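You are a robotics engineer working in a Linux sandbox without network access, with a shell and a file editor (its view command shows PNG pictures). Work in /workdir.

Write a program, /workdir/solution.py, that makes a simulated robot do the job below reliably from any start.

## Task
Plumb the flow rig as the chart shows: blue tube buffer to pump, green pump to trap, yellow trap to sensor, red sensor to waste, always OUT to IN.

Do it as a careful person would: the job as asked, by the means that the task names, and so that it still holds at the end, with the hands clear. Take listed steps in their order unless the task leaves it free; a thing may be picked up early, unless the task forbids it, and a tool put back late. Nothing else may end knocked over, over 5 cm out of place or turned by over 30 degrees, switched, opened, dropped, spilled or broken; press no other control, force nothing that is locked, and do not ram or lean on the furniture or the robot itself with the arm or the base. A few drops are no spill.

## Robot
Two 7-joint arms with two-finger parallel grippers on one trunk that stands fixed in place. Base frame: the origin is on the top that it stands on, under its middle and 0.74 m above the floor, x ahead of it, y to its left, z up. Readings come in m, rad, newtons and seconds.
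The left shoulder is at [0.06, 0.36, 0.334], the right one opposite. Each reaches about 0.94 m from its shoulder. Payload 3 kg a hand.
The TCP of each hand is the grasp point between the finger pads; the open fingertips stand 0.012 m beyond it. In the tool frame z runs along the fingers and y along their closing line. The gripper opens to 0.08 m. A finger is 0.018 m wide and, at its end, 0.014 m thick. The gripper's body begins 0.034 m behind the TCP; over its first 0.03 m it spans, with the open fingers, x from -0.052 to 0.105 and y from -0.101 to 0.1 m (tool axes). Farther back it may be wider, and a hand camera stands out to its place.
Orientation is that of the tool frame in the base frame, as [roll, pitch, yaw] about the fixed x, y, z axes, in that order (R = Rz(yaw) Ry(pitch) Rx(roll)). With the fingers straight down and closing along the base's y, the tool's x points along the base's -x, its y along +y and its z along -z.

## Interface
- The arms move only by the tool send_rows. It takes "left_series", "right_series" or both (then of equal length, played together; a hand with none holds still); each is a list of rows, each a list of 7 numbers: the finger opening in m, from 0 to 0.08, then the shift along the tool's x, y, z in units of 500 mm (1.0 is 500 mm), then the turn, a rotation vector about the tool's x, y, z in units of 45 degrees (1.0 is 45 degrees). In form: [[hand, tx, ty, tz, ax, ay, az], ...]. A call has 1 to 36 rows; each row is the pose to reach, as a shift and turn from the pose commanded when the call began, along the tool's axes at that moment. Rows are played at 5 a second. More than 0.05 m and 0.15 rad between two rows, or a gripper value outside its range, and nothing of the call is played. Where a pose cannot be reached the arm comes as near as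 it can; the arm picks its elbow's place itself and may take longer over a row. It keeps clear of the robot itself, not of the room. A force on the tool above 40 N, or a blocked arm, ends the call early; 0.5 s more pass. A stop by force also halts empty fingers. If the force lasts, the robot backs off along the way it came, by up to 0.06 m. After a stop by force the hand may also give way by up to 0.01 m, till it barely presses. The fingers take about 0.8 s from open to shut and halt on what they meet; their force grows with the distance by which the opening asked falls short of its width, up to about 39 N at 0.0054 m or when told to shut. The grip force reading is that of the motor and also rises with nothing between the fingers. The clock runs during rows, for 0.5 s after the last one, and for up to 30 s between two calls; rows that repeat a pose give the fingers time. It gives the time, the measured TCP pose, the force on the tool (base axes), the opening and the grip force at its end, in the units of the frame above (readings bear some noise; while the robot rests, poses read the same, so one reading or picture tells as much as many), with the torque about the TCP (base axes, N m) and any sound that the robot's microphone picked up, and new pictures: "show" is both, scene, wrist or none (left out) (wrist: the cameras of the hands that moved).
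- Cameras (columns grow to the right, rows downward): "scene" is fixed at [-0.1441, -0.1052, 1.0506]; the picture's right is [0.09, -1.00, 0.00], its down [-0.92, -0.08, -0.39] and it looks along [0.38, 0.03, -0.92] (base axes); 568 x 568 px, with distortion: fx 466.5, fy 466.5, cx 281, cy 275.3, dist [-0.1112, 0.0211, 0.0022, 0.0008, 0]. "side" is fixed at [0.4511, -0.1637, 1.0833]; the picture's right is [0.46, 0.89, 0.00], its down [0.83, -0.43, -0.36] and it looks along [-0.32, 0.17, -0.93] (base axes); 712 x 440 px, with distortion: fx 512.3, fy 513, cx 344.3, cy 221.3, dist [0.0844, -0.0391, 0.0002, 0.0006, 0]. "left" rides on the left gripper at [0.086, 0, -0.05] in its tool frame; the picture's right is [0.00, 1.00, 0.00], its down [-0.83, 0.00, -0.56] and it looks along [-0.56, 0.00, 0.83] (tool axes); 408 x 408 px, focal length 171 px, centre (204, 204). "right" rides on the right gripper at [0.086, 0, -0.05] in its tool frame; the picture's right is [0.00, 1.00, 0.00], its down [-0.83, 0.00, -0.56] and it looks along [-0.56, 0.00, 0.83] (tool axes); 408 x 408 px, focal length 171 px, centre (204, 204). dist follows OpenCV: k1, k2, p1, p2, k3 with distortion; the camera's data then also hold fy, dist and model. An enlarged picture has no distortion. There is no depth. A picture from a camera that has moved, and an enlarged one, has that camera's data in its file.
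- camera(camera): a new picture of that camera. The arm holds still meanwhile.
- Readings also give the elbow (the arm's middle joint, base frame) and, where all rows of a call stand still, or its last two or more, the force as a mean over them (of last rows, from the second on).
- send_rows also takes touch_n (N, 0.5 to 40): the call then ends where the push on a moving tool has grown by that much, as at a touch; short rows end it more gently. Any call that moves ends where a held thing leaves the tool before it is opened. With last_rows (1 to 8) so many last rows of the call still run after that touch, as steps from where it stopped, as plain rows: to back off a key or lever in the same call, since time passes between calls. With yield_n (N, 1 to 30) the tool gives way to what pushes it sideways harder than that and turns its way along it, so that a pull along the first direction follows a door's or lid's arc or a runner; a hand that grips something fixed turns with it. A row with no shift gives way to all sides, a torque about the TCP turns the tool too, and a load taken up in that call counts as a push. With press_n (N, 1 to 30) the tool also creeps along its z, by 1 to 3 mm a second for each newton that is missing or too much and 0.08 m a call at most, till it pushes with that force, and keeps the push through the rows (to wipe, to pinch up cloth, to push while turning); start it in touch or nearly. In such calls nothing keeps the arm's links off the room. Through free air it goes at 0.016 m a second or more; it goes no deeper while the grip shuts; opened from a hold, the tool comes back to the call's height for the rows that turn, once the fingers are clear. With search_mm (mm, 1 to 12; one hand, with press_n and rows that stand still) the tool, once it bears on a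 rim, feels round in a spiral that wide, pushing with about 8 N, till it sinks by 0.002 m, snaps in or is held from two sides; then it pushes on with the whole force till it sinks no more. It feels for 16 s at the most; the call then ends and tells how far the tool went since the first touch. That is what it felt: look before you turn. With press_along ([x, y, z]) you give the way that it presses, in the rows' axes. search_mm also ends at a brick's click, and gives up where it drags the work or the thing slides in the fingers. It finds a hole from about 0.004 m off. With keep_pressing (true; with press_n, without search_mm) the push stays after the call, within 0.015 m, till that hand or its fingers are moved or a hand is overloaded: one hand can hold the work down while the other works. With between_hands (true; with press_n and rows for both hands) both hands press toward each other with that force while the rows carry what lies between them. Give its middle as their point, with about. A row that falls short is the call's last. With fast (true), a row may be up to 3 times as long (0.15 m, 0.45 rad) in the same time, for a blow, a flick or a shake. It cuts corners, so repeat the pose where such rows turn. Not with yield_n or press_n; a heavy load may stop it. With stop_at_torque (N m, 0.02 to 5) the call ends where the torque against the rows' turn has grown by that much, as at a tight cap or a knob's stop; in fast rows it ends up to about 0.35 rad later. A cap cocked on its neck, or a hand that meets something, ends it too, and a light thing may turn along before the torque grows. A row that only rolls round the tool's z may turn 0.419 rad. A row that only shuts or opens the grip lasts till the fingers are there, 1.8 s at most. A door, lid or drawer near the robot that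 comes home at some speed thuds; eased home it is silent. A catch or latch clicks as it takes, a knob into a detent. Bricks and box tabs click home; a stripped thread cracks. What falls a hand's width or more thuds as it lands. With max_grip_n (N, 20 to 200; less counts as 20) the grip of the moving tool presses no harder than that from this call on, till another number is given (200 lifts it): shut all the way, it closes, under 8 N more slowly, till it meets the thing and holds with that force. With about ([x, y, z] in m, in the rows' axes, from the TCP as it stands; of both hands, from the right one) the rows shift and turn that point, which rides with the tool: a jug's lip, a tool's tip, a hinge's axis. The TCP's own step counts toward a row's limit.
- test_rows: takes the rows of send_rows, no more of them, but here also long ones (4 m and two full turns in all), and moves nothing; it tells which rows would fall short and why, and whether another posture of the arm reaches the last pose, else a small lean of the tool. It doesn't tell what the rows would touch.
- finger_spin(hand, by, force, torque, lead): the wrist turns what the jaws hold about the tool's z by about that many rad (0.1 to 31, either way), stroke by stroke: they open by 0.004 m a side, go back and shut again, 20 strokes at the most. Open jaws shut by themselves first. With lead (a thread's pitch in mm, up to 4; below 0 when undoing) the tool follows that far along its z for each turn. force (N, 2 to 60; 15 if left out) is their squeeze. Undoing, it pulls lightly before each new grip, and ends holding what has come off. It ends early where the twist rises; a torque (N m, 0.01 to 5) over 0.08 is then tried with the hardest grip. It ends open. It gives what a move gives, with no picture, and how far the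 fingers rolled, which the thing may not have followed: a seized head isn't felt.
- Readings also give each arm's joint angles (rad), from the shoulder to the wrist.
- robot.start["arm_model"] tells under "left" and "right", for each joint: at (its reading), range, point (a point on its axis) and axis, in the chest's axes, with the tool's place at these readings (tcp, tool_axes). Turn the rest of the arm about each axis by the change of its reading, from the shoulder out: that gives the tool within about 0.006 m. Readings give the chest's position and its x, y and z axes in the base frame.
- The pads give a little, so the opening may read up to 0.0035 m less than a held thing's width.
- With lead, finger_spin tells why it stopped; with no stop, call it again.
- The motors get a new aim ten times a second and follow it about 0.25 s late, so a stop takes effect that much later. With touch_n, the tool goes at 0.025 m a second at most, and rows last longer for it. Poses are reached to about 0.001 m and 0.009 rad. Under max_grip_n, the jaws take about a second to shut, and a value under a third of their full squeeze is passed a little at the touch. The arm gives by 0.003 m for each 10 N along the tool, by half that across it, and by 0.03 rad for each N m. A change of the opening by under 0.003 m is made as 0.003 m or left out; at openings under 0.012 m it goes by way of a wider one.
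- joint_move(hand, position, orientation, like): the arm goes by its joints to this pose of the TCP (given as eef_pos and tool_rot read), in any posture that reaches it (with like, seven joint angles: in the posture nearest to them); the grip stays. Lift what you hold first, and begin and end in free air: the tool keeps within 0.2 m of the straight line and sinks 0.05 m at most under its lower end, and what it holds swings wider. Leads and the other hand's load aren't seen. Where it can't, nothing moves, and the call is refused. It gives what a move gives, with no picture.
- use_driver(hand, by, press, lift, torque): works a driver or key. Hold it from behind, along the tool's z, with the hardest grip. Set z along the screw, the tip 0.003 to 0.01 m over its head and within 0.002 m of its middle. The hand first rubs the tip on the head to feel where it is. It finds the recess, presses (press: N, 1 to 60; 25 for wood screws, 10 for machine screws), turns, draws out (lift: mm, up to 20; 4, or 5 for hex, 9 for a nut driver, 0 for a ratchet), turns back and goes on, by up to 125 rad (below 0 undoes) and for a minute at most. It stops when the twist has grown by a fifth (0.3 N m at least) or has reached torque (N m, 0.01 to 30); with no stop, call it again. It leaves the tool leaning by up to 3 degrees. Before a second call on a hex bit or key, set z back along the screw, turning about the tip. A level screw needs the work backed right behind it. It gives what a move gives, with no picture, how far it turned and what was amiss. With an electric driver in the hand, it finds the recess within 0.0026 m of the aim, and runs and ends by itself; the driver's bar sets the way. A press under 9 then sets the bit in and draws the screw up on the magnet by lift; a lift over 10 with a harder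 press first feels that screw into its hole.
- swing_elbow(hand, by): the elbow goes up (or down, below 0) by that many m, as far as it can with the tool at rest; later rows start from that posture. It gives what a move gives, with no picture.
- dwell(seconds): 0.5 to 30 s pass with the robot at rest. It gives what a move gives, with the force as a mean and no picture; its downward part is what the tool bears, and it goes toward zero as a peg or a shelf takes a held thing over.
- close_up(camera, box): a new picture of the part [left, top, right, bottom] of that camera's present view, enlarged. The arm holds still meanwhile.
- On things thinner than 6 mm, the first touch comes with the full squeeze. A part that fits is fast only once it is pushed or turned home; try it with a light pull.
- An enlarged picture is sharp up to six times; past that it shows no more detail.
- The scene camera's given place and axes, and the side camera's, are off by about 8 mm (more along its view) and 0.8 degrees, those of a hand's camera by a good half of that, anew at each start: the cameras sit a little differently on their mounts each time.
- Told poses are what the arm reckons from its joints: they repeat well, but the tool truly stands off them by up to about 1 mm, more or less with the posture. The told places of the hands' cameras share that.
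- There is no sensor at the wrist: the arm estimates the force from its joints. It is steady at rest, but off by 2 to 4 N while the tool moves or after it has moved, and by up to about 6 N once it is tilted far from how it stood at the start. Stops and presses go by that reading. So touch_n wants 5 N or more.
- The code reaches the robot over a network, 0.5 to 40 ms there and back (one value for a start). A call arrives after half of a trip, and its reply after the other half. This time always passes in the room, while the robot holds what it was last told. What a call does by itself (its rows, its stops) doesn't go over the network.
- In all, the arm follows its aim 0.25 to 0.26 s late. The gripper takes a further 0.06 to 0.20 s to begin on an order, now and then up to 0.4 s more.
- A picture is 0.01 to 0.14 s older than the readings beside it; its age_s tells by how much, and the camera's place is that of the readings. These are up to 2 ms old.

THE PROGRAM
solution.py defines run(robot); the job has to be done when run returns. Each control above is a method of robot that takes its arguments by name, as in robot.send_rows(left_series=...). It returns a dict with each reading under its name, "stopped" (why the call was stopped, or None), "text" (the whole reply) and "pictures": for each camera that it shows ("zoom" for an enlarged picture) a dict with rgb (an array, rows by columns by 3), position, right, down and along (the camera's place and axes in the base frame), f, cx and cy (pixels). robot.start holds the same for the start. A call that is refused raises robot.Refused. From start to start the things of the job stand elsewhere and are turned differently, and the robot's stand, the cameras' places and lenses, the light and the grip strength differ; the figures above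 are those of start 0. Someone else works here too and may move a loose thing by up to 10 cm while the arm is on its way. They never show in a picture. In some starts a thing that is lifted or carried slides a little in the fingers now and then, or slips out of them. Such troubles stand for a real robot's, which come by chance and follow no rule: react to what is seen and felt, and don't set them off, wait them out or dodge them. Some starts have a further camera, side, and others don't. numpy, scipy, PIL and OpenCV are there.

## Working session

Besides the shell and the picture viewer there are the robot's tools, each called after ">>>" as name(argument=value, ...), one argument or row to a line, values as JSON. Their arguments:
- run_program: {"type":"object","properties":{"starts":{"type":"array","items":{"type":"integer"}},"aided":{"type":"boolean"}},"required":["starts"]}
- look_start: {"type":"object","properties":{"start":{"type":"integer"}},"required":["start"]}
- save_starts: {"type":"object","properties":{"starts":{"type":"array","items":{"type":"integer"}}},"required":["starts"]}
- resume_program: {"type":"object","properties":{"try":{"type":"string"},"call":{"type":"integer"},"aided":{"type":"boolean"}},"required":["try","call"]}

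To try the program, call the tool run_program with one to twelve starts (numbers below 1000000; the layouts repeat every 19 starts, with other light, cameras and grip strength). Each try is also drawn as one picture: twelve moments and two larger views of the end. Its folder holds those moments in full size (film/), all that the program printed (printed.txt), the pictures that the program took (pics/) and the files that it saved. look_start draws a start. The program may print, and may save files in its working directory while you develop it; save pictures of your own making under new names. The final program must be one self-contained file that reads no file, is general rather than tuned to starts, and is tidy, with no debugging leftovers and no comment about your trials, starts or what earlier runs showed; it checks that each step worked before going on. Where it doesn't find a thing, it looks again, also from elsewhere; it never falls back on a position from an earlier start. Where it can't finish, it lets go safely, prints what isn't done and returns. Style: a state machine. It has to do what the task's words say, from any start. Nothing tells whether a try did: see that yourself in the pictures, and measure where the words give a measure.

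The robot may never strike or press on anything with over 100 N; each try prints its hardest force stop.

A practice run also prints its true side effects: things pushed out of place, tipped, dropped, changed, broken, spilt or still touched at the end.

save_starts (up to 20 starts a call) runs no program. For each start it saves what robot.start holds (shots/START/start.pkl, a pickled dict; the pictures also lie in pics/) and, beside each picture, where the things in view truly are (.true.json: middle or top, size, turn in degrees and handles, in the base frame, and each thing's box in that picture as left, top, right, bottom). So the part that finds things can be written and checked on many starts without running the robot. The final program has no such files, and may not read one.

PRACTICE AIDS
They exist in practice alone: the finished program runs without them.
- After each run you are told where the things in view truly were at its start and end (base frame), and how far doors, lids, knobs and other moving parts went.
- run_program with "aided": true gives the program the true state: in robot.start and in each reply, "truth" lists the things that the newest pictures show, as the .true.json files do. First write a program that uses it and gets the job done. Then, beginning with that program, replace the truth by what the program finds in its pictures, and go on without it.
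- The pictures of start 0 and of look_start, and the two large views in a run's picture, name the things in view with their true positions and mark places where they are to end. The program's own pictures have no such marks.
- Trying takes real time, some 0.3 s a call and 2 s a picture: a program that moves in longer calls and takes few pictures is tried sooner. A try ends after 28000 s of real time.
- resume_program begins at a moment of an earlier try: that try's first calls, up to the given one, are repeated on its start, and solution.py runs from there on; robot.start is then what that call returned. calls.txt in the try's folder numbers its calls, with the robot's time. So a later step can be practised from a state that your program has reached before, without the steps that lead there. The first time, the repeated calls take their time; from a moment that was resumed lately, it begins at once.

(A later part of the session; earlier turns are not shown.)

```bash
cd /workdir; cp -r src src_037; for s in 5 11 14 9 10; do echo == $s; python3 dev/sum.py 037_start$s | cut -c1-260; done
```

```text
== 5

#40 y:TRAPO r v11 c(180,173,6 h17 p0 q92) c(195,126,6 h17 p0 q91) G(y17 t-0 s-7 $2.3) w11.5 STOW
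#74 r:WASTI l v16 c(244,190,6 h26 p0 q93) c(266,144,6 h27 p0 q92)
#90 r:WASTI r v20 c(243,190,6 h25 p0 q93) c(266,144,6 h28 p0 q91) G(y15 t22 s-7 $2.9 plug) w11.7 L(200,30,20 y0 t12)->205,30
#119 r:WASTI l v25 c(205,31,6 h-8 p0 q93) c(192,94,6 h36 p0 q93) G(y36 t13 s-7 $0.0) w11.7 STOW
#157 b:BUFFO r v30 c(213,-109,6 h-4 p0 q93) c(216,-59,6 h-4 p0 q93) G(y-4 t26 s-7 $0.2 plug) w11.5 aim34 P <snap@179>
#188 b:PUMPI r v36 c(196,75,6 h-48 p0 q91) G(y-38 t13 s-7 $0.6 plug) w11.8 aim40 P <snap@212>
#225 g:TRAPI l v42 c(145,-123,6 h22 p0 q94) c(164,-169,6 h22 p0 q94) G(y22 t-0 s-7 $1.7) w11.8 L(198,-30,14 y-0 t-0)->205,-30
#257 g:TRAPI r v47 c(205,-30,6 h1 p0 q93) c(172,-154,37 h-39 p-19 q81) G(y1 t13 s-7 $0.0 plug) w11.7 aim51 P <snap@281>
#287 g:PUMPO r v53 c(175,-66,6 h-67 p0 q92) G(y-57 t13 s-7 $0.9 plug) w11.8 aim57 P <snap@311>
#324 y:TRAPO r v59 c(375,-528,7 h-83 p-3 q92) c(413,-509,9 h-92 p-12 q91) G(y-92 t13 s-7 $0.0 plug) w11.8 FETCH aim63 P <snap@353>
#366 y:SENSI l v65 c(203,-134,6 h-62 p0 q92) G(y-32 t7 s-7 $0.8 plug) w11.5 aim69 P <snap@390>
#400 r:WASTI l v71 c(410,506,10 h90 p-22 q94) c(533,433,6 h24 p0 q90) G(y24 t-0 s-7 $2.2) w11.8 FETCH L(212,-195,14 y-0 t0)->220,-195
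#431 r:WASTI l v75 c(200,-130,9 h36 p-13 q92) c(223,-192,9 h-5 p-12 q92) G(y36 t7 s-11 $0.3 plug) w11.5 aim79 P <snap@456>
#462 r:SENSO l v81 c(265,-249,11 h-4 p-27 q83) G(y0 t-15 s-91 $6.9) w3.2 L(186,-233,28 y0 t-15) !the tube is caught [RECOVER] [UNPLUG] <pop@494> L(213,-164,16 y-0 t24)->220,-165
#506 r:WASTI l v85 c(236,-155,6 h2 p0 q94) c(165,-77,8 h66 p7 q93) G(y56 t-15 s-7 $2.9) w11.8 L(198,-209,18 y-0 t-12)->205,-210
#531 r:WASTI l v89 c(223,-177,6 h15 p0 q94) c(216,-205,8 h-16 p-6 q91) G(y15 t13 s5 $3.3) touch w32.1
#552 r:WASTI l v94 c(224,-177,6 h15 p0 q92) c(218,-204,8 h-16 p-5 q91) G(y25 t22 s5 $6.7) w11.8 L(225,-181,29 y-0 t22)->220,-180
#583 r:WASTI l v99 c(220,-175,6 h-2 p0 q75) c(213,-187,6 h-33 p0 q69) G(y-3 t-15 s-16 $4.9) w3.2
#604 r:WASTI l v104 c(228,-179,7 h1 p-3 q75) c(219,-186,8 h138 p7 q70) G(y3 t-15 s-53 $6.6) w4.0 L(177,-210,18 y0 t-15)->230,-210
#632 r:WASTI l v109 c(228,-218,6 h-11 p0 q74) c(222,-231,7 h-40 p4 q73) G(y-10 t-15 s-40 $7.3) w3.3 L(179,-135,18 y-0 t-15)->220,-135
#660 r:WASTI l v114 c(220,-125,6 h16 p0 q92) c(218,-151,6 h-27 p0 q88) G(y26 t18 s5 $5.9) w11.8 L(226,-210,19 y-0 t8)->220,-210
#688 r:WASTI l v119 c(224,-211,6 h-5 p0 q93) c(203,-241,7 h-63 p-3 q90) G(y5 t26 s-7 $3.1 plug) w11.5 aim123 P <snap@712>
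#718 r:SENSO l v125 c(245,-250,18 h126 p42 q70)
#734 r:SENSO r v129
#746 r:SENSO r v133 [UNPLUG] <pop@764> L(212,-165,16 y0 t24)->220,-165
#776 r:WASTI l v136 c(219,-165,6 h-2 p0 q94) c(202,-195,7 h-60 p-4 q91) G(y8 t26 s-7 $1.8 plug) w11.5 aim140 None L(216,-180,33 y0 t16)->220,-180
#805 r:WASTI l v141 c(236,-177,6 h-3 p0 q92) c(220,-201,7 h-55 p-4 q86) G(y17 t26 s-7 $3.5 plug side8,2) w11.7 aim145 None L(214,-136,29 y-1 t26)->220,-135
#841 r:WASTI l v147 c(226,-136,6 h-5 p0 q94) c(205,-160,6 h-61 p0 q90) G(y15 t26 s-7 $0.9 plug) w11.5 aim151 None L(227,-209,33 y-0 t16)->230,-210
#875 r:WASTI l v153 c(241,-211,6 h-4 p0 q93) c(219,-234,7 h-59 p-3 q85) G(y6 t26 s-7 $2.4 plug) w11.5 aim157 None L(212,-150,29 y-0 t25)->220,-150
#910 r:WASTI l v159 c(234,-148,6 h-5 p0 q94) c(216,-176,6 h-59 p0 q91) G(y15 t26 s-7 $0.7 plug) w11.5 aim163 P <snap@934>
#943 r:SENSO l v165 c(244,-257,15 h-58 p-40 q74) G(y13 t-28 s-116 $6.6) w3.0 L(138,-120,17 y30 t-28)->207,-143
#971 r:SENSO l v170 c(246,-117,6 h-13 p0 q93) G(y17 t18 s-7 $2.8 plug side2,-6) w11.7 aim174 P <snap@995> [INSPECT] [RESEAT] [INSPECT] [FINISH]
== 11

#40 y:TRAPO r v11 c(166,233,6 h36 p0 q94) c(194,194,7 h37 p-3 q93) G(y37 t13 s-7 $1.3 plug) w12.0 STOW
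#74 r:WASTI l v16
#86 r:WASTI l v20
#98 r:WASTI l v24
#114 b:BUFFO r v28 c(161,-63,7 h26 p-3 q94) c(140,-18,6 h26 p0 q94) G(y26 t-15 s-7 $1.8) w11.7 L(212,105,18 y-0 t-5)->220,105
#136 b:BUFFO r v32 c(222,104,6 h4 p0 q94) G(y4 t26 s-7 $0.3 plug) w11.7 aim36 P <snap@158>
#164 b:PUMPI r v38 c(181,14,6 h-66 p0 q92) G(y-36 t13 s-7 $1.1 plug) w11.7 aim42 P <snap@194>
#207 g:TRAPI l v44 c(229,-178,6 h-20 p0 q91) c(246,-131,6 h-20 p0 q91) G(y-20 t26 s-11 $1.9 plug) w11.4 L(196,-30,22 y-0 t16)->205,-30
#242 g:TRAPI r v49 c(209,-30,6 h13 p0 q94) G(y13 t13 s-7 $0.0 plug) w11.6 aim53 P <snap@266>
#272 g:PUMPO r v55 c(196,-63,6 h-60 p0 q91) G(y-20 t18 s-7 $1.8 plug) w11.8 aim59 P <snap@296>
#309 y:TRAPO r v61 c(556,-447,6 h-32 p0 q89) c(406,-505,12 h-87 p-34 q89) G(y-32 t7 s-11 $0.7 plug) w11.6 FETCH aim65 P <snap@338>
#348 y:SENSI l v67 c(204,-144,11 h-59 p-31 q89) G(y-29 t-0 s-7 $1.1 plug) w12.0 aim71 P <snap@372>
#381 r:WASTI l v73
#393 r:WASTI l v77
#405 r:WASTI l v81
#421 r:WASTI l v85
#430 r:WASTI l v88
#439 r:WASTI l v91
#452 r:WASTI r v94 c(448,-384,6 h109 p0 q94) c(374,-434,6 h122 p0 q91) G(y89 t13 s-16 $6.3) w11.6 FETCH L(214,-45,22 y0 t13)->230,-45
#492 r:WASTI l v99 c(225,-17,8 h22 p5 q85) c(238,-39,10 h29 p-23 q85) G(y44 t-0 s-69 $5.7) w2.5 L(161,-165,14 y-14 t-0)->221,-171
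#520 r:WASTI l v104 c(227,-188,9 h-30 p-16 q89) G(y0 t7 s-7 $0.8 plug) w11.7 aim108 P <snap@544>
#550 r:SENSO l v110 c(216,-35,6 h43 p0 q89) G(y42 t-0 s-59 $4.7) w2.6 L(146,-136,14 y0 t-0)->205,-135
#578 r:SENSO l v115 c(213,-122,8 h18 p-6 q92) G(y18 t18 s-11 $0.2 plug) w11.4 aim119 P <snap@602> [INSPECT] [FINISH]
== 14

#40 y:TRAPO r v11 c(175,243,6 h19 p0 q94) c(182,199,6 h20 p0 q93) G(y20 t-15 s-7 $1.8) w11.7 STOW
#74 r:WASTI l v16 c(220,239,6 h26 p0 q95) c(237,148,7 h7 p3 q95) G(y7 t7 s-11 $2.0) w11.7 STOW
#118 b:BUFFO r v21 c(152,-53,6 h24 p0 q94) c(172,-99,6 h23 p0 q92) G(y24 t-0 s-7 $1.7) w11.7 L(213,91,15 y-0 t-0)->220,90
#140 b:BUFFO r v25 c(222,90,6 h8 p0 q94) G(y8 t26 s-7 $0.5 plug) w11.7 aim29 P <snap@162>
#168 b:PUMPI r v31 c(198,72,6 h-49 p0 q91) G(y-39 t13 s-7 $0.5 plug) w12.0 aim35 P <snap@192>
#201 g:TRAPI r v37 c(240,-110,6 h-5 p0 q93) c(236,-160,6 h-5 p0 q92) G(y-15 t13 s-11 $0.5 plug) w11.7 aim41 P aim42 None L(217,135,27 y1 t13)->230,135
#242 g:TRAPI r v44 c(216,138,7 h8 p-3 q94) G(y8 t13 s-7 $0.0 plug) w11.7 aim48 P <snap@266>
#272 g:PUMPO r v50 c(213,-42,6 h-61 p0 q90) G(y-21 t18 s-7 $1.8 plug) w12.0 aim54 P <snap@296>
#309 y:TRAPO r v56 c(407,-515,8 h-62 p-6 q91) c(487,-454,6 h-42 p0 q89) G(y-42 t7 s-11 $1.3 plug) w11.7 FETCH aim60 P <snap@338>
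#348 y:SENSI l v62 c(250,-117,7 h-44 p-4 q90) G(y-4 t30 s-16 $4.6) w2.1
#372 y:SENSI l v67 c(255,-110,7 h-37 p-4 q89) G(y3 t30 s-7 $3.3 plug) w12.0 aim71 P <snap@396>
#409 r:WASTI l v73 c(381,519,6 h87 p0 q95) c(414,510,10 h100 p-18 q94) G(y100 t7 s-7 $0.0 plug) w11.7 FETCH aim77 P <snap@440>
#446 r:SENSO l v79 c(254,-134,6 h13 p0 q94) G(y3 t30 s-16 $2.8) w11.4 L(191,-135,23 y0 t20)->205,-135
#477 r:SENSO l v84 c(226,-119,7 h35 p3 q91) G(y5 t13 s-7 $0.8 plug) w11.7 aim88 P aim89 None L(195,-165,28 y1 t10)->205,-165
#511 r:SENSO l v90 c(219,-130,7 h42 p4 q91) G(y12 t22 s-7 $0.8 plug) w11.7 aim94 P <snap@536> [INSPECT] [RESEAT] [RESEAT] [RESEAT] [INSPECT] [FINISH]
== 9

#40 y:TRAPO r v11 c(125,118,7 h-2 p-3 q91) c(127,165,8 h-2 p-7 q91) G(y8 t-28 s-7 $1.4) w11.8 STOW
#74 r:WASTI l v16 c(172,41,6 h-38 p0 q91) c(202,80,6 h-38 p0 q91) G(y-38 t13 s-7 $0.1) w11.8 STOW !it found no way there; nothing m [RECOVER]
#103 r:WASTI l v21 c(234,-99,6 h25 p0 q94) c(252,-203,8 h5 p-9 q92) G(y25 t22 s-11 $1.2 plug) w11.8 STOW
#141 b:BUFFO r v26 c(196,-22,6 h33 p0 q92) c(223,-64,6 h33 p0 q90) G(y33 t22 s-11 $0.2 plug) w11.8 aim30 P <snap@163>
#172 b:PUMPI r v32 c(210,24,6 h-57 p0 q91) G(y-37 t18 s-7 $0.5 plug) w12.1 aim36 P <snap@196>
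#209 g:TRAPI l v38 c(184,-194,6 h-10 p0 q93) c(175,-244,6 h-9 p0 q93) G(y-10 t-15 s-7 $1.9) w11.8 L(196,-30,17 y-0 t-15)->204,-30
#241 g:TRAPI r v43 c(208,-30,6 h12 p0 q93) G(y12 t13 s-7 $0.1 plug) w11.8 aim47 P <snap@265>
#271 g:PUMPO r v49 c(172,-68,6 h-69 p0 q93) G(y-59 t13 s-7 $0.8 plug) w12.1 aim53 P <snap@295>
#308 y:TRAPO r v55 c(411,-522,6 h-96 p0 q94) c(574,-475,6 h-45 p0 q89) G(y-25 t13 s-7 $0.9 plug) touch w12.1 FETCH aim59 P <snap@337>
#347 y:SENSI l v61 c(204,-130,6 h-60 p0 q92) G(y-40 t18 s-7 $0.9 plug) w12.1 aim65 P <snap@371>
#381 r:WASTI l v67 c(472,509,8 h76 p-8 q95) c(406,508,10 h76 p-23 q93) G(y76 t13 s-11 $0.2 plug) w11.8 FETCH aim71 P <snap@412>
#418 r:SENSO l v73 c(204,-128,10 h19 p-23 q94) G(y9 t-0 s-7 $0.3 plug) w12.1 aim77 P <snap@442> [INSPECT] [RESEAT] [INSPECT] [FINISH]
== 10

#40 y:TRAPO r v11 c(225,185,6 h34 p0 q92) c(255,145,6 h35 p0 q90) G(y24 t13 s-7 $0.2 plug) w11.7 STOW
#74 r:WASTI l v16 c(174,73,6 h-36 p0 q76) c(166,61,7 h-16 p3 q75) G(y-17 t-15 s-39 $4.3) w2.7 L(181,14,18 y0 t-15)->220,15
#99 r:WASTI l v21 c(214,70,6 h1 p0 q94) c(220,16,6 h0 p0 q94) G(y0 t13 s-7 $0.0) w11.7 STOW
#137 b:BUFFO r v26 c(221,-57,6 h-32 p0 q91) c(196,-99,6 h-37 p0 q90) G(y-32 t26 s-7 $0.2 plug) w11.7 aim30 P <snap@159>
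#168 b:PUMPI r v32 c(195,60,6 h-52 p0 q91) G(y-32 t13 s-7 $0.7 plug) w11.7 aim36 P <snap@192>
#205 g:TRAPI l v38 c(235,-249,6 h-17 p0 q92) c(249,-201,6 h-16 p0 q92) G(y-16 t26 s-7 $1.7 plug) w11.7 L(199,-30,21 y1 t16)->205,-30
#240 g:TRAPI r v43 c(207,-29,6 h14 p0 q94) G(y14 t13 s-7 $0.0 plug) w11.7 aim47 P <snap@264>
#270 g:PUMPO r v49 c(184,-66,6 h-64 p0 q92) G(y-64 t13 s-11 $0.9 plug) w11.7 aim53 P <snap@297>
#310 y:TRAPO r v55 c(386,-524,8 h-82 p-7 q92) c(415,-508,10 h-99 p-22 q89) G(y-99 t7 s-7 $0.2 plug) w11.7 FETCH aim59 P <snap@339>
#352 y:SENSI l v61 c(204,-138,6 h-62 p0 q92) G(y-42 t18 s-7 $0.7 plug) w11.7 aim65 P <snap@376>
#386 r:WASTI l v67 c(417,509,9 h93 p-12 q90) c(405,530,6 h68 p0 q90) G(y93 t7 s-16 $2.6) w11.3 FETCH L(202,-166,18 y-0 t19)->220,-165
#417 r:WASTI l v71 c(203,-109,6 h23 p0 q94) c(221,-166,9 h17 p-12 q92) G(y17 t13 s-7 $0.0 plug) w11.7 aim75 P <snap@442>
#448 r:SENSO l v77 c(212,-102,6 h35 p0 q90) G(y35 t13 s-7 $0.0 plug) w11.7 aim81 P <snap@472> [INSPECT] [FINISH]
```

```bash
cd /workdir && wc -l src/*.py && cat src/a_model.py
```

```text
  210 src/a_model.py
  383 src/b_see.py
  240 src/c_plan.py
  183 src/d_move.py
  848 src/e_job.py
 1864 total
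"""Plumb the flow rig: join each module's OUT to the next one's IN with the tube of its colour.

The program is a state machine (class Plumber). Each hand's camera is first calibrated on the
rig's ports. The last two tubes are then stowed in the sidings, the free table to either side of
the rig, so that they won't lie under the loops of the first two. Then, tube by tube, each
connector is looked for, measured from three sides, gripped by its collar (after being laid out
afresh if it lies badly), carried to its port and pressed in until it snaps.
Lengths are in metres and angles in degrees, in the base frame unless a comment says otherwise.
"""
import contextlib
import itertools
from dataclasses import dataclass, field, replace

import cv2
import numpy as np
from scipy.optimize import least_squares
from scipy.spatial.transform import Rotation

# The job: the colour of each tube, the module whose OUT it leaves and the one whose IN it enters.
JOB = (("blue", "BUFFER", "PUMP"), ("green", "PUMP", "TRAP"),
       ("yellow", "TRAP", "SENSOR"), ("red", "SENSOR", "WASTE"))

# The build of the rig. Its frame: x into the panel, y along it to the left, z up from the table.
MODULES = ("BUFFER", "TRAP", "PUMP", "SENSOR", "WASTE")
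MODULE_PITCH, MODULE_WIDTH, MODULE_DEPTH, MODULE_HEIGHT = 0.112, 0.096, 0.095, 0.085
MODULE_TOPS = {"BUFFER": (0.031, 0.19), "TRAP": (0.0185, 0.14), "PUMP": (0.031, 0.11),
               "SENSOR": (0.036, 0.098), "WASTE": (0.031, 0.19)}  # radius and height
PORT_OFFSETS = {"IN": 0.026, "OUT": -0.026}  # a module's only port is in its middle
PORT_HEIGHT, PORT_HOLE, PORT_RING = 0.047, 0.0034, 0.0082
BAND_HEIGHT = 0.0745
WALLS = np.array([0.355, 0.63])  # behind the rig and to its left

# A connector along its axis, from its middle: (rear, front, radius) of each part.
COLLAR, RELIEF, NOSE = (-0.013, 0.011, 0.0065), (-0.021, -0.013, 0.0035), (0.011, 0.021, 0.003)
TUBE_RADIUS, TUBE_LENGTH = 0.0023, 0.36

# Paints after white balance: hue, its tolerance, and the saturations of "none" and "all".
PAINTS = {"blue": (226, 14, 0.20, 0.48), "green": (132, 30, 0.12, 0.32),
          "yellow": (46, 18, 0.30, 0.58), "red": (0, 20, 0.26, 0.54)}

# The sidings: the middle of the left one, and the corner at which it begins.
SIDING_MIDDLE, SIDING_CORNER = (0.44, 0.46), (0.29, 0.31)

UP = np.array([0.0, 0.0, 1.0])
CIRCLE = np.array([[np.cos(turn), np.sin(turn)] for turn in np.radians(np.arange(0, 360, 12))])


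def unit(vector):
    return vector / np.linalg.norm(vector, axis=-1, keepdims=True)


def wrap(angle):
    return (angle + 180.0) % 360.0 - 180.0


def grid(*ranges):
    """All combinations of the values in the ranges, along a new last axis."""
    return np.stack(np.meshgrid(*ranges, indexing="ij"), axis=-1)


def attitude(yaw=0.0, pitch=0.0, roll=0.0):
    """The axes (as columns) of a thing that points along +x, turned left, nose up and rolled."""
    return Rotation.from_euler("ZYX", [yaw, -pitch, roll], degrees=True).as_matrix()


def tool_axes(yaw=0.0, tilt=0.0, roll=0.0):
    """Fingers down and the camera behind them; a positive tilt points the fingers forward."""
    return attitude(yaw, tilt, roll) @ np.diag([-1.0, 1.0, -1.0])


def in_siding(points):
    return (points[..., 0] > SIDING_CORNER[0]) & (np.abs(points[..., 1]) > SIDING_CORNER[1])


def heading_of(direction):
    return np.degrees(np.arctan2(direction[1], direction[0]))


def pitch_of(direction):
    return np.degrees(np.arcsin(np.clip(direction[2], -1.0, 1.0)))


@dataclass(frozen=True)
class Port:
    """A port of the rig and the colour that belongs in it."""
    colour: str
    module: str
    kind: str

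    def __str__(self):
        return f"{self.colour} tube in {self.module} {self.kind}"

    @property
    def partner(self):
        """The port for the tube's other end."""
        return next(port for port in PORTS if port.colour == self.colour and port != self)


PORTS = [Port(colour, module, kind) for colour, source, sink in JOB
         for module, kind in ((source, "OUT"), (sink, "IN"))]


@dataclass
class Pose:
    position: np.ndarray
    axes: np.ndarray

    def __matmul__(self, other):
        return Pose(self.place(other.position), self.axes @ other.axes)

    def place(self, points):
        return self.position + np.asarray(points) @ self.axes.T

    def inverse(self):
        return Pose(-self.position @ self.axes, self.axes.T)

    def shifted(self, shift):
        return Pose(self.position + shift, self.axes)

    def drawn_back(self, distance):
        return self.shifted(-distance * self.axes[:, 2])

    def at_height(self, z):
        return self.shifted((z - self.position[2]) * UP)

    def is_near(self, other, distance, turn):
        return (np.linalg.norm(self.position - other.position) < distance
                and np.abs(self.axes - other.axes).max() < np.radians(turn))

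    def towards(self, goal, step, turn=0.12):
        """Poses on the straight way to the goal, at most step (m) and turn (rad) apart."""
        shift = goal.position - self.position
        twist = Rotation.from_matrix(self.axes.T @ goal.axes).as_rotvec()
        count = int(max(np.linalg.norm(shift) / step, np.linalg.norm(twist) / turn)) + 1
        return [Pose(self.position + part * shift,
                     self.axes @ Rotation.from_rotvec(part * twist).as_matrix())
                for part in np.arange(1, count + 1) / count]


@dataclass
class Connector:
    centre: np.ndarray
    axis: np.ndarray  # from the tube to the nose
    quality: float = 1.0

    def at(self, along):
        return self.centre + np.multiply.outer(along, self.axis)

    def rims(self, rear, front, radius):
        """Points round the two ends of a cylinder on the connector's axis."""
        side = unit(np.cross(self.axis, UP + [1e-3, 0.0, 0.0]))
        ring = CIRCLE @ np.array([side, np.cross(self.axis, side)])
        return (self.at([rear, front])[:, None] + radius * ring).reshape(-1, 3)


class Rig:
    """Where the rig stands: the middle of its panel's foot, and its turn."""

    def __init__(self, x, y, z, yaw):
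        self.pose = np.array([x, y, z, yaw])
        self.origin, self.yaw, self.axes = self.pose[:3], yaw, attitude(yaw)
        self.inward = self.axes[:, 0]

    def to_base(self, points):
        return self.origin + np.asarray(points) @ self.axes.T

    def to_rig(self, points):
        return (np.asarray(points) - self.origin) @ self.axes

    @staticmethod
    def module_y(module):
        return MODULE_PITCH * ((len(MODULES) - 1) / 2 - MODULES.index(module))

    @classmethod
    def port_y(cls, port):
        paired = sum(other.module == port.module for other in PORTS) > 1
        return cls.module_y(port.module) + paired * PORT_OFFSETS[port.kind]

    def mouth(self, port):
        return self.to_base([0.0, self.port_y(port), PORT_HEIGHT])

    def outward(self, port):
        """The way along the panel from the port's partner to the port."""
        return np.sign(self.port_y(port) - self.port_y(port.partner)) * self.axes[:, 1]

    def seat(self, port):
        """A connector that is home in this port."""
        return Connector(self.mouth(port) - COLLAR[1] * self.inward, self.inward)

    def siding(self, side):
        """The middle of the siding on that side."""
        return np.array([SIDING_MIDDLE[0], self.origin[1] + side * SIDING_MIDDLE[1], 0.0])

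    def clearance(self, points, plugged):
        """The least distance of the points from the rig, the plugged connectors and the walls."""
        half = self.module_y(MODULES[0]) + MODULE_PITCH / 2
        reach = (COLLAR[1] - RELIEF[0]) / 2
        # Upright blocks: middle x and y, half length and width, a radius round that, and height.
        blocks = [(MODULE_DEPTH / 2, 0.0, MODULE_DEPTH / 2, half, 0.0, MODULE_HEIGHT)]
        blocks += [(0.046, self.module_y(module), 0.0, 0.0, radius, height)
                   for module, (radius, height) in MODULE_TOPS.items()]
        blocks += [(-reach, self.port_y(port), reach, COLLAR[2], 0.0, PORT_HEIGHT + COLLAR[2])
                   for port in plugged]
        blocks, local = np.array(blocks), self.to_rig(points)[:, None]
        beside = np.maximum(np.abs(local[..., :2] - blocks[:, :2]) - blocks[:, 2:4], 0.0)
        beside = np.maximum(np.linalg.norm(beside, axis=-1) - blocks[:, 4], 0.0)
        apart = np.hypot(beside, np.maximum(local[..., 2] - blocks[:, 5], 0.0))
        return float(min(apart.min(), (WALLS - local[..., :2]).min()))
```

```bash
cd /workdir && sed -n 1,420p src/e_job.py
```

```text
# ---------------------------------------------------------------------------------------------
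# The state machine
# ---------------------------------------------------------------------------------------------

MOST_LOOKS = 24  # for one port
MOST_STOWING_LOOKS = 8
MOST_SECOND_LOOKS = 7  # for a tube's second end, before the tube is begun afresh
MOST_IDLE_LOOKS = 3
MOST_FRESH_STARTS = 3  # for one tube
MOST_INSPECTIONS = 12
MOST_SETBACKS = 30
PLUGGING_LIMIT = 0.1  # how far toward its own side an arm can plug
# Places (x, y, tilt) by way of which the left hand may travel; leaning back unwinds the arm.
DETOURS = ([], [(0.215, -0.04, 8.0)], [(0.22, -0.04, -10.0)])
# The way (x, y, z, tilt, yaw) of the left hand round the rig's corner to its siding, with a tube
# hanging from it; the right one mirrors it.
HOIST_WAY = ((0.30, 0.0, 0.44, -20), (0.31, 0.14, 0.44, -20), (0.31, 0.28, 0.44, -20),
             (0.33, 0.43, 0.44, -20), (0.42, 0.49, 0.44, 0, 90))
# The way on which each hand lets a hanging tube down, on the side where no tube is plugged yet.
LANDING_WAYS = {"left": ((0.25, -0.2, 0.44, 0), (0.25, -0.2, 0.25, 0), (0.24, -0.2, 0.12, 10)),
                "right": ((0.29, 0.15, 0.44, -20), (0.26, 0.14, 0.24, -10), (0.24, 0.06, 0.14, 0))}
# How the left hand may turn and roll to get at a port, plainest first; the right one mirrors it.
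APPROACHES = np.array([(0, 0), (0, 8), (0, -8), (0, 15), (0, -15), (0, 22), (0, -22), (-2, -15),
                       (-2, -22), (-3.5, -22), (-3.5, -28)])
# Turns and slopes about a port's mouth that free a connector which sticks half way.
ROCKING = [(0, 0), (0, 0), (0, 0), (0, 2), (0, 4), (0, 6), (0, 8), (0, 8), (3, 6), (3, 3), (0, 3),
           (-3, 3), (-3, 0), (0, -2), (0, -4), (0, -4), (0, -1)]


@dataclass
class Effort:
    """What has been tried for the port in hand."""
    port: Port
    keeper: Arm = None  # the arm that is to stow the tube, if it isn't to be plugged yet
    looks: int = 0
    idle_looks: int = 0  # since the tube was last moved
    blind_looks: int = 0  # those of them that showed no end of it
    snags: int = 0
    rechecked: bool = False
    stuck: set = field(default_factory=set)  # arms that found no good grip as things lie
    too_short: set = field(default_factory=set)  # arms that didn't reach the port
    bad_grips: list = field(default_factory=list)
    used_spots: list = field(default_factory=list)


class Plumber:
    """Each state is a method that returns the next state; None ends the job."""

    def __init__(self, robot):
        self.robot = robot
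        readings = dict(robot.start)
        self.arms = [Arm(robot, readings, "left", 1), Arm(robot, readings, "right", -1)]
        self.arm = None  # the arm at work; the other one is parked
        self.plugged, self.given_up, self.begun_afresh = set(), [], []
        self.effort = self.grip = self.overview = self.target = self.failed_state = None
        self.crept, self.reseated = [], []  # ports whose connector has crept out a little
        self.to_stow = [Effort(PORTS[-4], self.arms[1]), Effort(PORTS[-1], self.arms[0])]
        self.stowed = {}  # for a colour, the arm in whose siding it lies
        self.ends, self.connectors, self.clouds = [], [], {}
        self.setbacks = self.inspections = 0
        self.verified = False

    def run(self):
        state = self.clear_the_way
        while state is not None and self.setbacks < MOST_SETBACKS + 5:
            try:
                state = state()
            except (Setback, self.robot.Refused) as setback:
                print(f"{state.__name__}: {setback}")
                self.setbacks += 1
                self.failed_state, state = state, self.recover
        missing = [str(port) for port in PORTS if port not in self.plugged]
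        print("Not done: " + "; ".join(missing) if missing else "All four tubes are plugged in.")

    # --- getting about ------------------------------------------------------------------------

    @property
    def rig(self):
        return self.arm.rig

    @property
    def popped(self):
        """Whether a connector was heard to come out since the last inspection."""
        return any(arm.heard_pop for arm in self.arms) and self.inspections < MOST_INSPECTIONS

    @property
    def among_tubes(self):
        """Whether the hand is where it may catch on a plugged tube."""
        return bool(self.plugged) and not self.arm.beside

    def other_arm(self):
        return self.arms[self.arm is self.arms[0]]

    def room(self, pose):
        """How far the hand and the connector in it would be from the rig at this pose."""
        if self.rig is None:
            return np.inf
        points = hand_points(pose, self.arm.opening)
        if self.holding() and self.grip.on_collar:
            points = np.r_[points, (pose @ self.grip.held).place([[NOSE[1], 0.0, -NOSE[2]]])]
        return self.rig.clearance(points, self.plugged)

    def slack(self, pose):
        """The length of tube to spare between the hand at this pose and the end that is plugged."""
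        if not self.holding() or self.effort.port.partner not in self.plugged:
            return np.inf
        held, stub = min(self.grip.spot, RELIEF[0]), 0.03  # the tube leaves each hold straight
        tail = (pose @ self.grip.held).place([held - stub, 0.0, 0.0])
        root = self.rig.seat(self.effort.port.partner).at(RELIEF[0] - stub)
        return TUBE_LENGTH + held + RELIEF[0] - 2 * stub - np.linalg.norm(tail - root)

    def routes(self, goal):
        """Ways to the goal that pass over the tubes and clear the rig, the most direct first."""
        here, side = self.arm.pose, self.arm.side
        gap = min(trunk_gap(here, side), trunk_gap(goal, side)) - 0.008
        margin = min(0.005, self.room(here), self.room(goal)) - 0.001
        spare = min(0.0, self.slack(here), self.slack(goal)) - 0.015
        choices = [TRAVEL_HEIGHTS] if self.holding() else [TRAVEL_HEIGHTS[1:], TRAVEL_HEIGHTS[:1]]
        if here.is_near(goal, 0.025, 20) and min(here.position[2], goal.position[2]) > 0.04:
            yield [goal]
        for heights, detour in itertools.product(choices, [[]] if self.arm.beside else DETOURS):
            for height, slant in itertools.product(heights, (False, True)):
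                start, end = (pose.drawn_back(rise / -pose.axes[2, 2]) if slant else
                              pose.shifted(rise * UP) for pose in (here, goal)
                              for rise in [max(height - pose.position[2], 0.0)])
                middle = [self.arm.mirrored(x, y, height, tilt) for x, y, tilt in detour]
                way = [here, start, *middle, end, goal]
                legs = [(a, b) for a, b in zip(way, way[1:]) if not a.is_near(b, 0.002, 0.5)]
                if all(self.room(pose) > margin and self.slack(pose) > spare
                       and trunk_gap(pose, side) > gap
                       for a, b in legs for pose in a.towards(b, 0.015)):
                    yield [b for _, b in legs[:-1]] + [goal]
                    break

    def route(self, goal, *then):
        """A way to the goal that the arm can follow, also on through further poses; or None."""
        return next((way for way in self.routes(goal) if self.arm.can_reach(*way, *then)), None)

    def travel(self, goal):
        """Go to the goal, or as near to it as the arm comes.

        An empty hand rises from among the tubes gently, and gives way to one that clings to it."""
        arm = self.arm
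        rising = self.among_tubes and not self.holding() and arm.pose.position[2] < 0.085
        for limit in (6.0, 6.0, 7.0, 8.0, 15.0):
            way = self.route(goal)
            if way is None and not self.holding() and arm.pose.position[2] < 0.15:
                opening = arm.opening
                arm.retrace(0.15)
                arm.opening, rising, way = opening, False, self.route(goal)
            way = way or [*self.routes(goal), None][0]
            if way is None:
                raise Setback("there is no clear way")
            if not rising:
                return self.follow(*way)
            if arm.haul(way, limit, 0.02):
                return None
            aside = arm.pose.shifted(0.025 * unit(arm.pull * [1, 1, 0] - 2.0 * self.rig.inward))
            if self.room(aside) > 0.0:
                arm.move(aside, step=0.012)
        raise Setback("a tube clings to the hand")

    def follow(self, *way):
        """Go along a way; with a tube in the hand, gently enough not to pull the others out.

        A tube that catches with one end plugged may be winding round another one. It is taken
        all the way back, to be drawn out by its plugged end."""
        if not (self.holding() and self.among_tubes):
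            return self.arm.move(*way, step=0.025 if self.holding() else 0.04)
        effort = self.effort
        winding = effort.port.partner in self.plugged and self.grip.spot > -0.1
        limit = min(6.0 + 1.5 * effort.snags ** 2, 30.0)
        if not self.arm.haul(way, limit, 0.5 if winding else 0.04):
            effort.snags += 1
            effort.idle_looks = MOST_IDLE_LOOKS * winding
            self.note_bad_grip()
            self.put_down()
            raise Setback("the tube is caught")

    def first_in_reach(self, options, approach):
        """The first option with a pose that the hand gets to by way of approach(option)."""
        failed = []
        for option in options:
            if len(failed) < 40 and not any(option.pose.is_near(pose, 0.02, 3) for pose in failed):
                if self.route(approach(option), option.pose):
                    return option
                failed.append(option.pose)
        return None

    def come_up(self):
        """Bring the working hand up to its ready pose, in a posture with the elbow on top."""
        arm, ready = self.arm, self.arm.ready_pose(self.arm.beside)
        if arm.miss(ready) > 0.01:
            self.travel(ready)
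        if arm.pose.position[2] < 0.24:
            arm.raise_whole(0.31)
        if arm.pose.position[2] < 0.24:
            raise Setback("the hand doesn't come up")
        if arm.twisted or arm.miss(ready) > 0.01:
            arm.swing_to(ready)

    def put_arm_away(self):
        if self.arm is not None:
            self.come_up()
            self.arm.swing_to(self.arm.park_pose, PARK_JOINTS)
            self.arm = None

    def take_arm(self, arm, beside=False):
        """Bring this arm to work, before the rig or in its siding, and park the other one."""
        if arm is not self.arm or arm.beside != beside:
            self.put_arm_away()
            self.arm = arm
            arm.swing_to(arm.ready_pose(beside))
        elif arm.twisted:
            self.come_up()

    def look(self, points=None):
        """A picture from the working hand, without the connectors that are plugged in."""
        view = self.arm.look(points)
        for port in self.plugged:
            view.hide(self.rig.seat(port).rims(RELIEF[0], COLLAR[1], COLLAR[2] + 0.0015))
        return view

    def holding(self):
        return (self.grip is not None and self.arm.opening == 0.0
                and self.arm.width > self.grip.widths[0])

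    def let_go(self, gap=0.011):
        """Open the fingers by that much and draw the hand back along them."""
        self.grip = None
        self.arm.set_opening(float(np.clip(self.arm.width + gap, 0.018, 0.08)))
        self.arm.move(self.arm.pose.drawn_back(0.024), step=0.012)

    def put_down(self):
        """Lower what the hand holds to just above the table, and let go of it."""
        arm = self.arm
        if self.holding() and arm.pose.position[2] > 0.3 and not arm.beside:
            arm.move(*(arm.mirrored(*place) for place in LANDING_WAYS[arm.name]), step=0.02)
        if self.holding():
            arm.feel_to(arm.pose.at_height(0.028))
        self.grip = None
        arm.set_opening(max(arm.opening, 0.025))

    def back_off(self):
        """Get the hand out of a tight place, by the first of a few ways that is free."""
        here = self.arm.pose
        goals = [here.shifted(shift) for shift in (
            [0.015, 0.0, 0.025], [0.0, 0.0, 0.03], [-0.02, 0.0, 0.02], [-0.02, 0.0, 0.0],
            [0.0, -0.04 * np.sign(here.position[1]), 0.01])]
        for goal in sorted(goals, key=lambda goal: -min(self.room(goal), 0.006)):
            if self.room(goal) > 0.0:
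                with contextlib.suppress(Setback):
                    return self.arm.move(goal, step=0.015)

    def can_deliver(self, arm):
        """Whether this arm can take the connector where it is to go: to its port, or a siding."""
        if self.effort.keeper:
            return arm is self.effort.keeper
        return (arm.side * self.rig.mouth(self.effort.port)[1] < PLUGGING_LIMIT
                and arm.name not in self.effort.too_short)

    def is_final(self, grip, arm):
        """Whether that can be done with this grip, without setting the connector down again."""
        fit = grip.fit_to_plug and grip.port == self.effort.port
        return (grip.fit_to_hoist if self.effort.keeper else fit) and self.can_deliver(arm)

    # --- getting ready ------------------------------------------------------------------------

    def clear_the_way(self):
        """Park both hands high above their sidings."""
        for arm in sorted(self.arms, key=lambda arm: arm.side * arm.pose.position[1]):
            x, y, z = arm.pose.position
            arm.opening = 0.08
            arm.move(Pose(np.array([min(x, 0.54), y, max(z, 0.42)]), tool_axes()), arm.park_pose)
            arm.swing_to(arm.park_pose, PARK_JOINTS)
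        return self.find_the_rig

    def find_the_rig(self):
        """With each hand: find the rig, then calibrate the camera on its ports."""
        for arm in self.arms:
            for y, tilt in ((0.0, 12.0), (-0.08, 5.0), (0.05, 20.0)):
                if arm.rig is None:
                    self.take_arm(arm)
                    self.come_up()
                    arm.move(arm.mirrored(0.23, y, 0.24, tilt))
                    self.calibrate_arm(arm, find_rig(arm.look()))
            if arm.rig is None:
                print(f"The {arm.name} camera doesn't find the rig.")
                return self.finish
        return self.choose_port

    def calibrate_arm(self, arm, rough):
        if rough is None:
            return
        arm.rig, views, side, result = rough, [], arm.side, None
        try:
            for y, z, yaw, tilt, roll in ((0.03, 0.11, -30, 10, 0), (-0.04, 0.11, 25, 10, 0),
                                          (-0.14, 0.11, 0, 20, 0), (-0.10, 0.16, 0, -10, 15)):
                self.travel(Pose(rough.to_base([-0.065, y * side, z]),
                                 tool_axes(rough.yaw + yaw * side, tilt, roll * side)))
                field_of_view = CAMERA_PLACE + around(UP, 0.82) @ CAMERA_AXES
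                views.append(arm.look(arm.pose.place(field_of_view)))
            result = calibrate(views, rough)
        finally:
            arm.mount, arm.rig = result or (np.zeros(6), None)

    # --- finding a connector ------------------------------------------------------------------

    def choose_port(self):
        """Take the tubes in their order; a port that was given up gets a second turn at the end."""
        waiting = [port for port in PORTS
                   if port not in self.plugged and self.given_up.count(port) < 2]
        if self.to_stow:
            self.effort = self.to_stow.pop(0)
            self.take_arm(self.effort.keeper)
            return self.seek
        if self.crept and not waiting:
            return self.reseat
        if self.popped or not (waiting or self.verified or self.inspections >= MOST_INSPECTIONS):
            return self.inspect
        if not waiting:
            return self.finish
        self.effort = Effort(min(waiting, key=self.given_up.count))
        return self.seek

    @property
    def loose(self):
        """Whether neither end of the tube in hand is plugged."""
        return self.effort.port.partner not in self.plugged

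    def port_for(self, end, ends):
        """Each end of a loose tube goes to the port on its own side, or the tube would twist.

        The sides are told near the tube's bend, as its legs may lie crossed."""
        port = self.effort.port
        others = [one for one in ends if np.linalg.norm(one.centre - end.centre) > 0.015]
        if not self.loose or len(others) != 1:
            return port
        ahead, apart = self.rig.inward, end.centre - others[0].centre
        if end.axis @ others[0].axis > 0.0:
            ahead, apart = end.axis + others[0].axis, end.at(-0.11) - others[0].at(-0.11)
        same_side = np.cross(ahead, apart)[2] * self.rig.outward(port)[1] > 0.0
        return port if same_side else port.partner

    def start_with_far_port(self, place):
        """Of a loose tube's ports the farther comes first, as its end tows the other one along."""
        effort = self.effort
        ports = (effort.port, effort.port.partner)
        if self.loose and not (effort.looks or effort.keeper or set(ports) & set(self.given_up)):
            effort.port = max(ports, key=lambda port: abs(self.rig.mouth(port)[1] - place[1]))

    def siding_to_search(self):
        """The arm in whose siding the tube is to be sought next; None for before the rig."""
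        likeliest = self.stowed.get(self.effort.port.colour)
        places = sorted([None, *self.arms], key=lambda place: place is not likeliest)
        return places[self.effort.blind_looks // 3 % 3] if self.loose else None

    def seek(self):
        """Look over the whole table for a loose end of the right colour, and choose an arm."""
        effort, keeper = self.effort, self.siding_to_search()
        if self.popped:
            return self.inspect
        if effort.keeper and (keeper or effort.looks >= MOST_STOWING_LOOKS):
            return self.choose_port
        if effort.looks >= MOST_LOOKS:
            self.given_up.append(effort.port)
            return self.choose_port
        hopeless = effort.idle_looks >= MOST_IDLE_LOOKS or effort.looks >= MOST_SECOND_LOOKS
        fresh_starts = self.begun_afresh.count(effort.port.colour)
        if hopeless and not self.loose and fresh_starts < MOST_FRESH_STARTS:
            return self.unplug
        self.arm.opening = 0.08
        if not (keeper and self.arm.beside):
            self.take_overview()
        if keeper:
            x, y = ((0.0, 0.0), (0.02, 0.05), (-0.07, -0.03))[effort.idle_looks % 3]
            self.ends, self.target = [], self.rig.siding(keeper.side) + [x, y * keeper.side, 0.0]
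            self.start_with_far_port(self.target)
            self.take_arm(keeper, beside=True)
            return self.survey
        if not self.ends:
            self.target = self.rig.to_base([-0.1, (0.0, 0.17, -0.17)[effort.idle_looks % 3], 0.0])
            return self.survey
        self.start_with_far_port(np.mean([end.centre for end in self.ends], axis=0))
        ends = sorted(self.ends, key=lambda end: self.port_for(end, self.ends) != effort.port)
        place = ends[effort.idle_looks // 2 % len(ends)].centre
        close = [end.centre for end in ends if np.linalg.norm(end.centre - place) < 0.1]
        self.target = np.mean(close, axis=0)
        self.take_arm(min(self.arms, key=lambda arm: self.arm_cost(arm, place)))
        return self.survey

    def take_overview(self):
        """Look at all the table before the rig, and note where the tube's free ends seem to be."""
        self.take_arm(self.arm)
        y = (0.0, -0.1, 0.04)[self.effort.idle_looks // 2 % 3]
        self.travel(self.arm.mirrored(self.rig.origin[0] - 0.02, y, 0.24, -20.0))
        self.overview = self.look()
        ends = spot_connectors([self.overview], self.effort.port.colour, self.rig, np.zeros(3),
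                               (COLLAR[2],), 0.3, reach=0.4)[:1 + self.loose]
        self.ends = [end for end in ends if end.quality > ends[0].quality - 0.25]

    def arm_cost(self, arm, place):
        """Arms work best on the side away from them; the one that can deliver is preferred."""
        effort = self.effort
        ys = arm.side * np.array([place[1], self.rig.mouth(effort.port)[1]])
        hardship = strain(Pose(place + 0.008 * UP, tool_axes(0.0, 13.0)), arm.side)
        return (20.0 * (arm.name in effort.stuck) + 2.0 * min(hardship, 4.0)
                + (10.0 if effort.keeper else 2.0) * (not self.can_deliver(arm))
                + 0.5 * (arm is not self.arm) + 8.0 * max(*ys, 0.03))

    def measure(self):
        """Measure the connectors and the tubes about the target from three sides."""
        effort, arm, views = self.effort, self.arm, []
        effort.looks += 1
        effort.idle_looks += 1
        arm.opening = 0.08
        if arm.beside:
            x, y, _ = self.rig.siding(arm.side) * [1, arm.side, 1]
            area = around(self.target, 0.14)
            stands = [(x + 0.02, y, 0.18, -15.0)]
```

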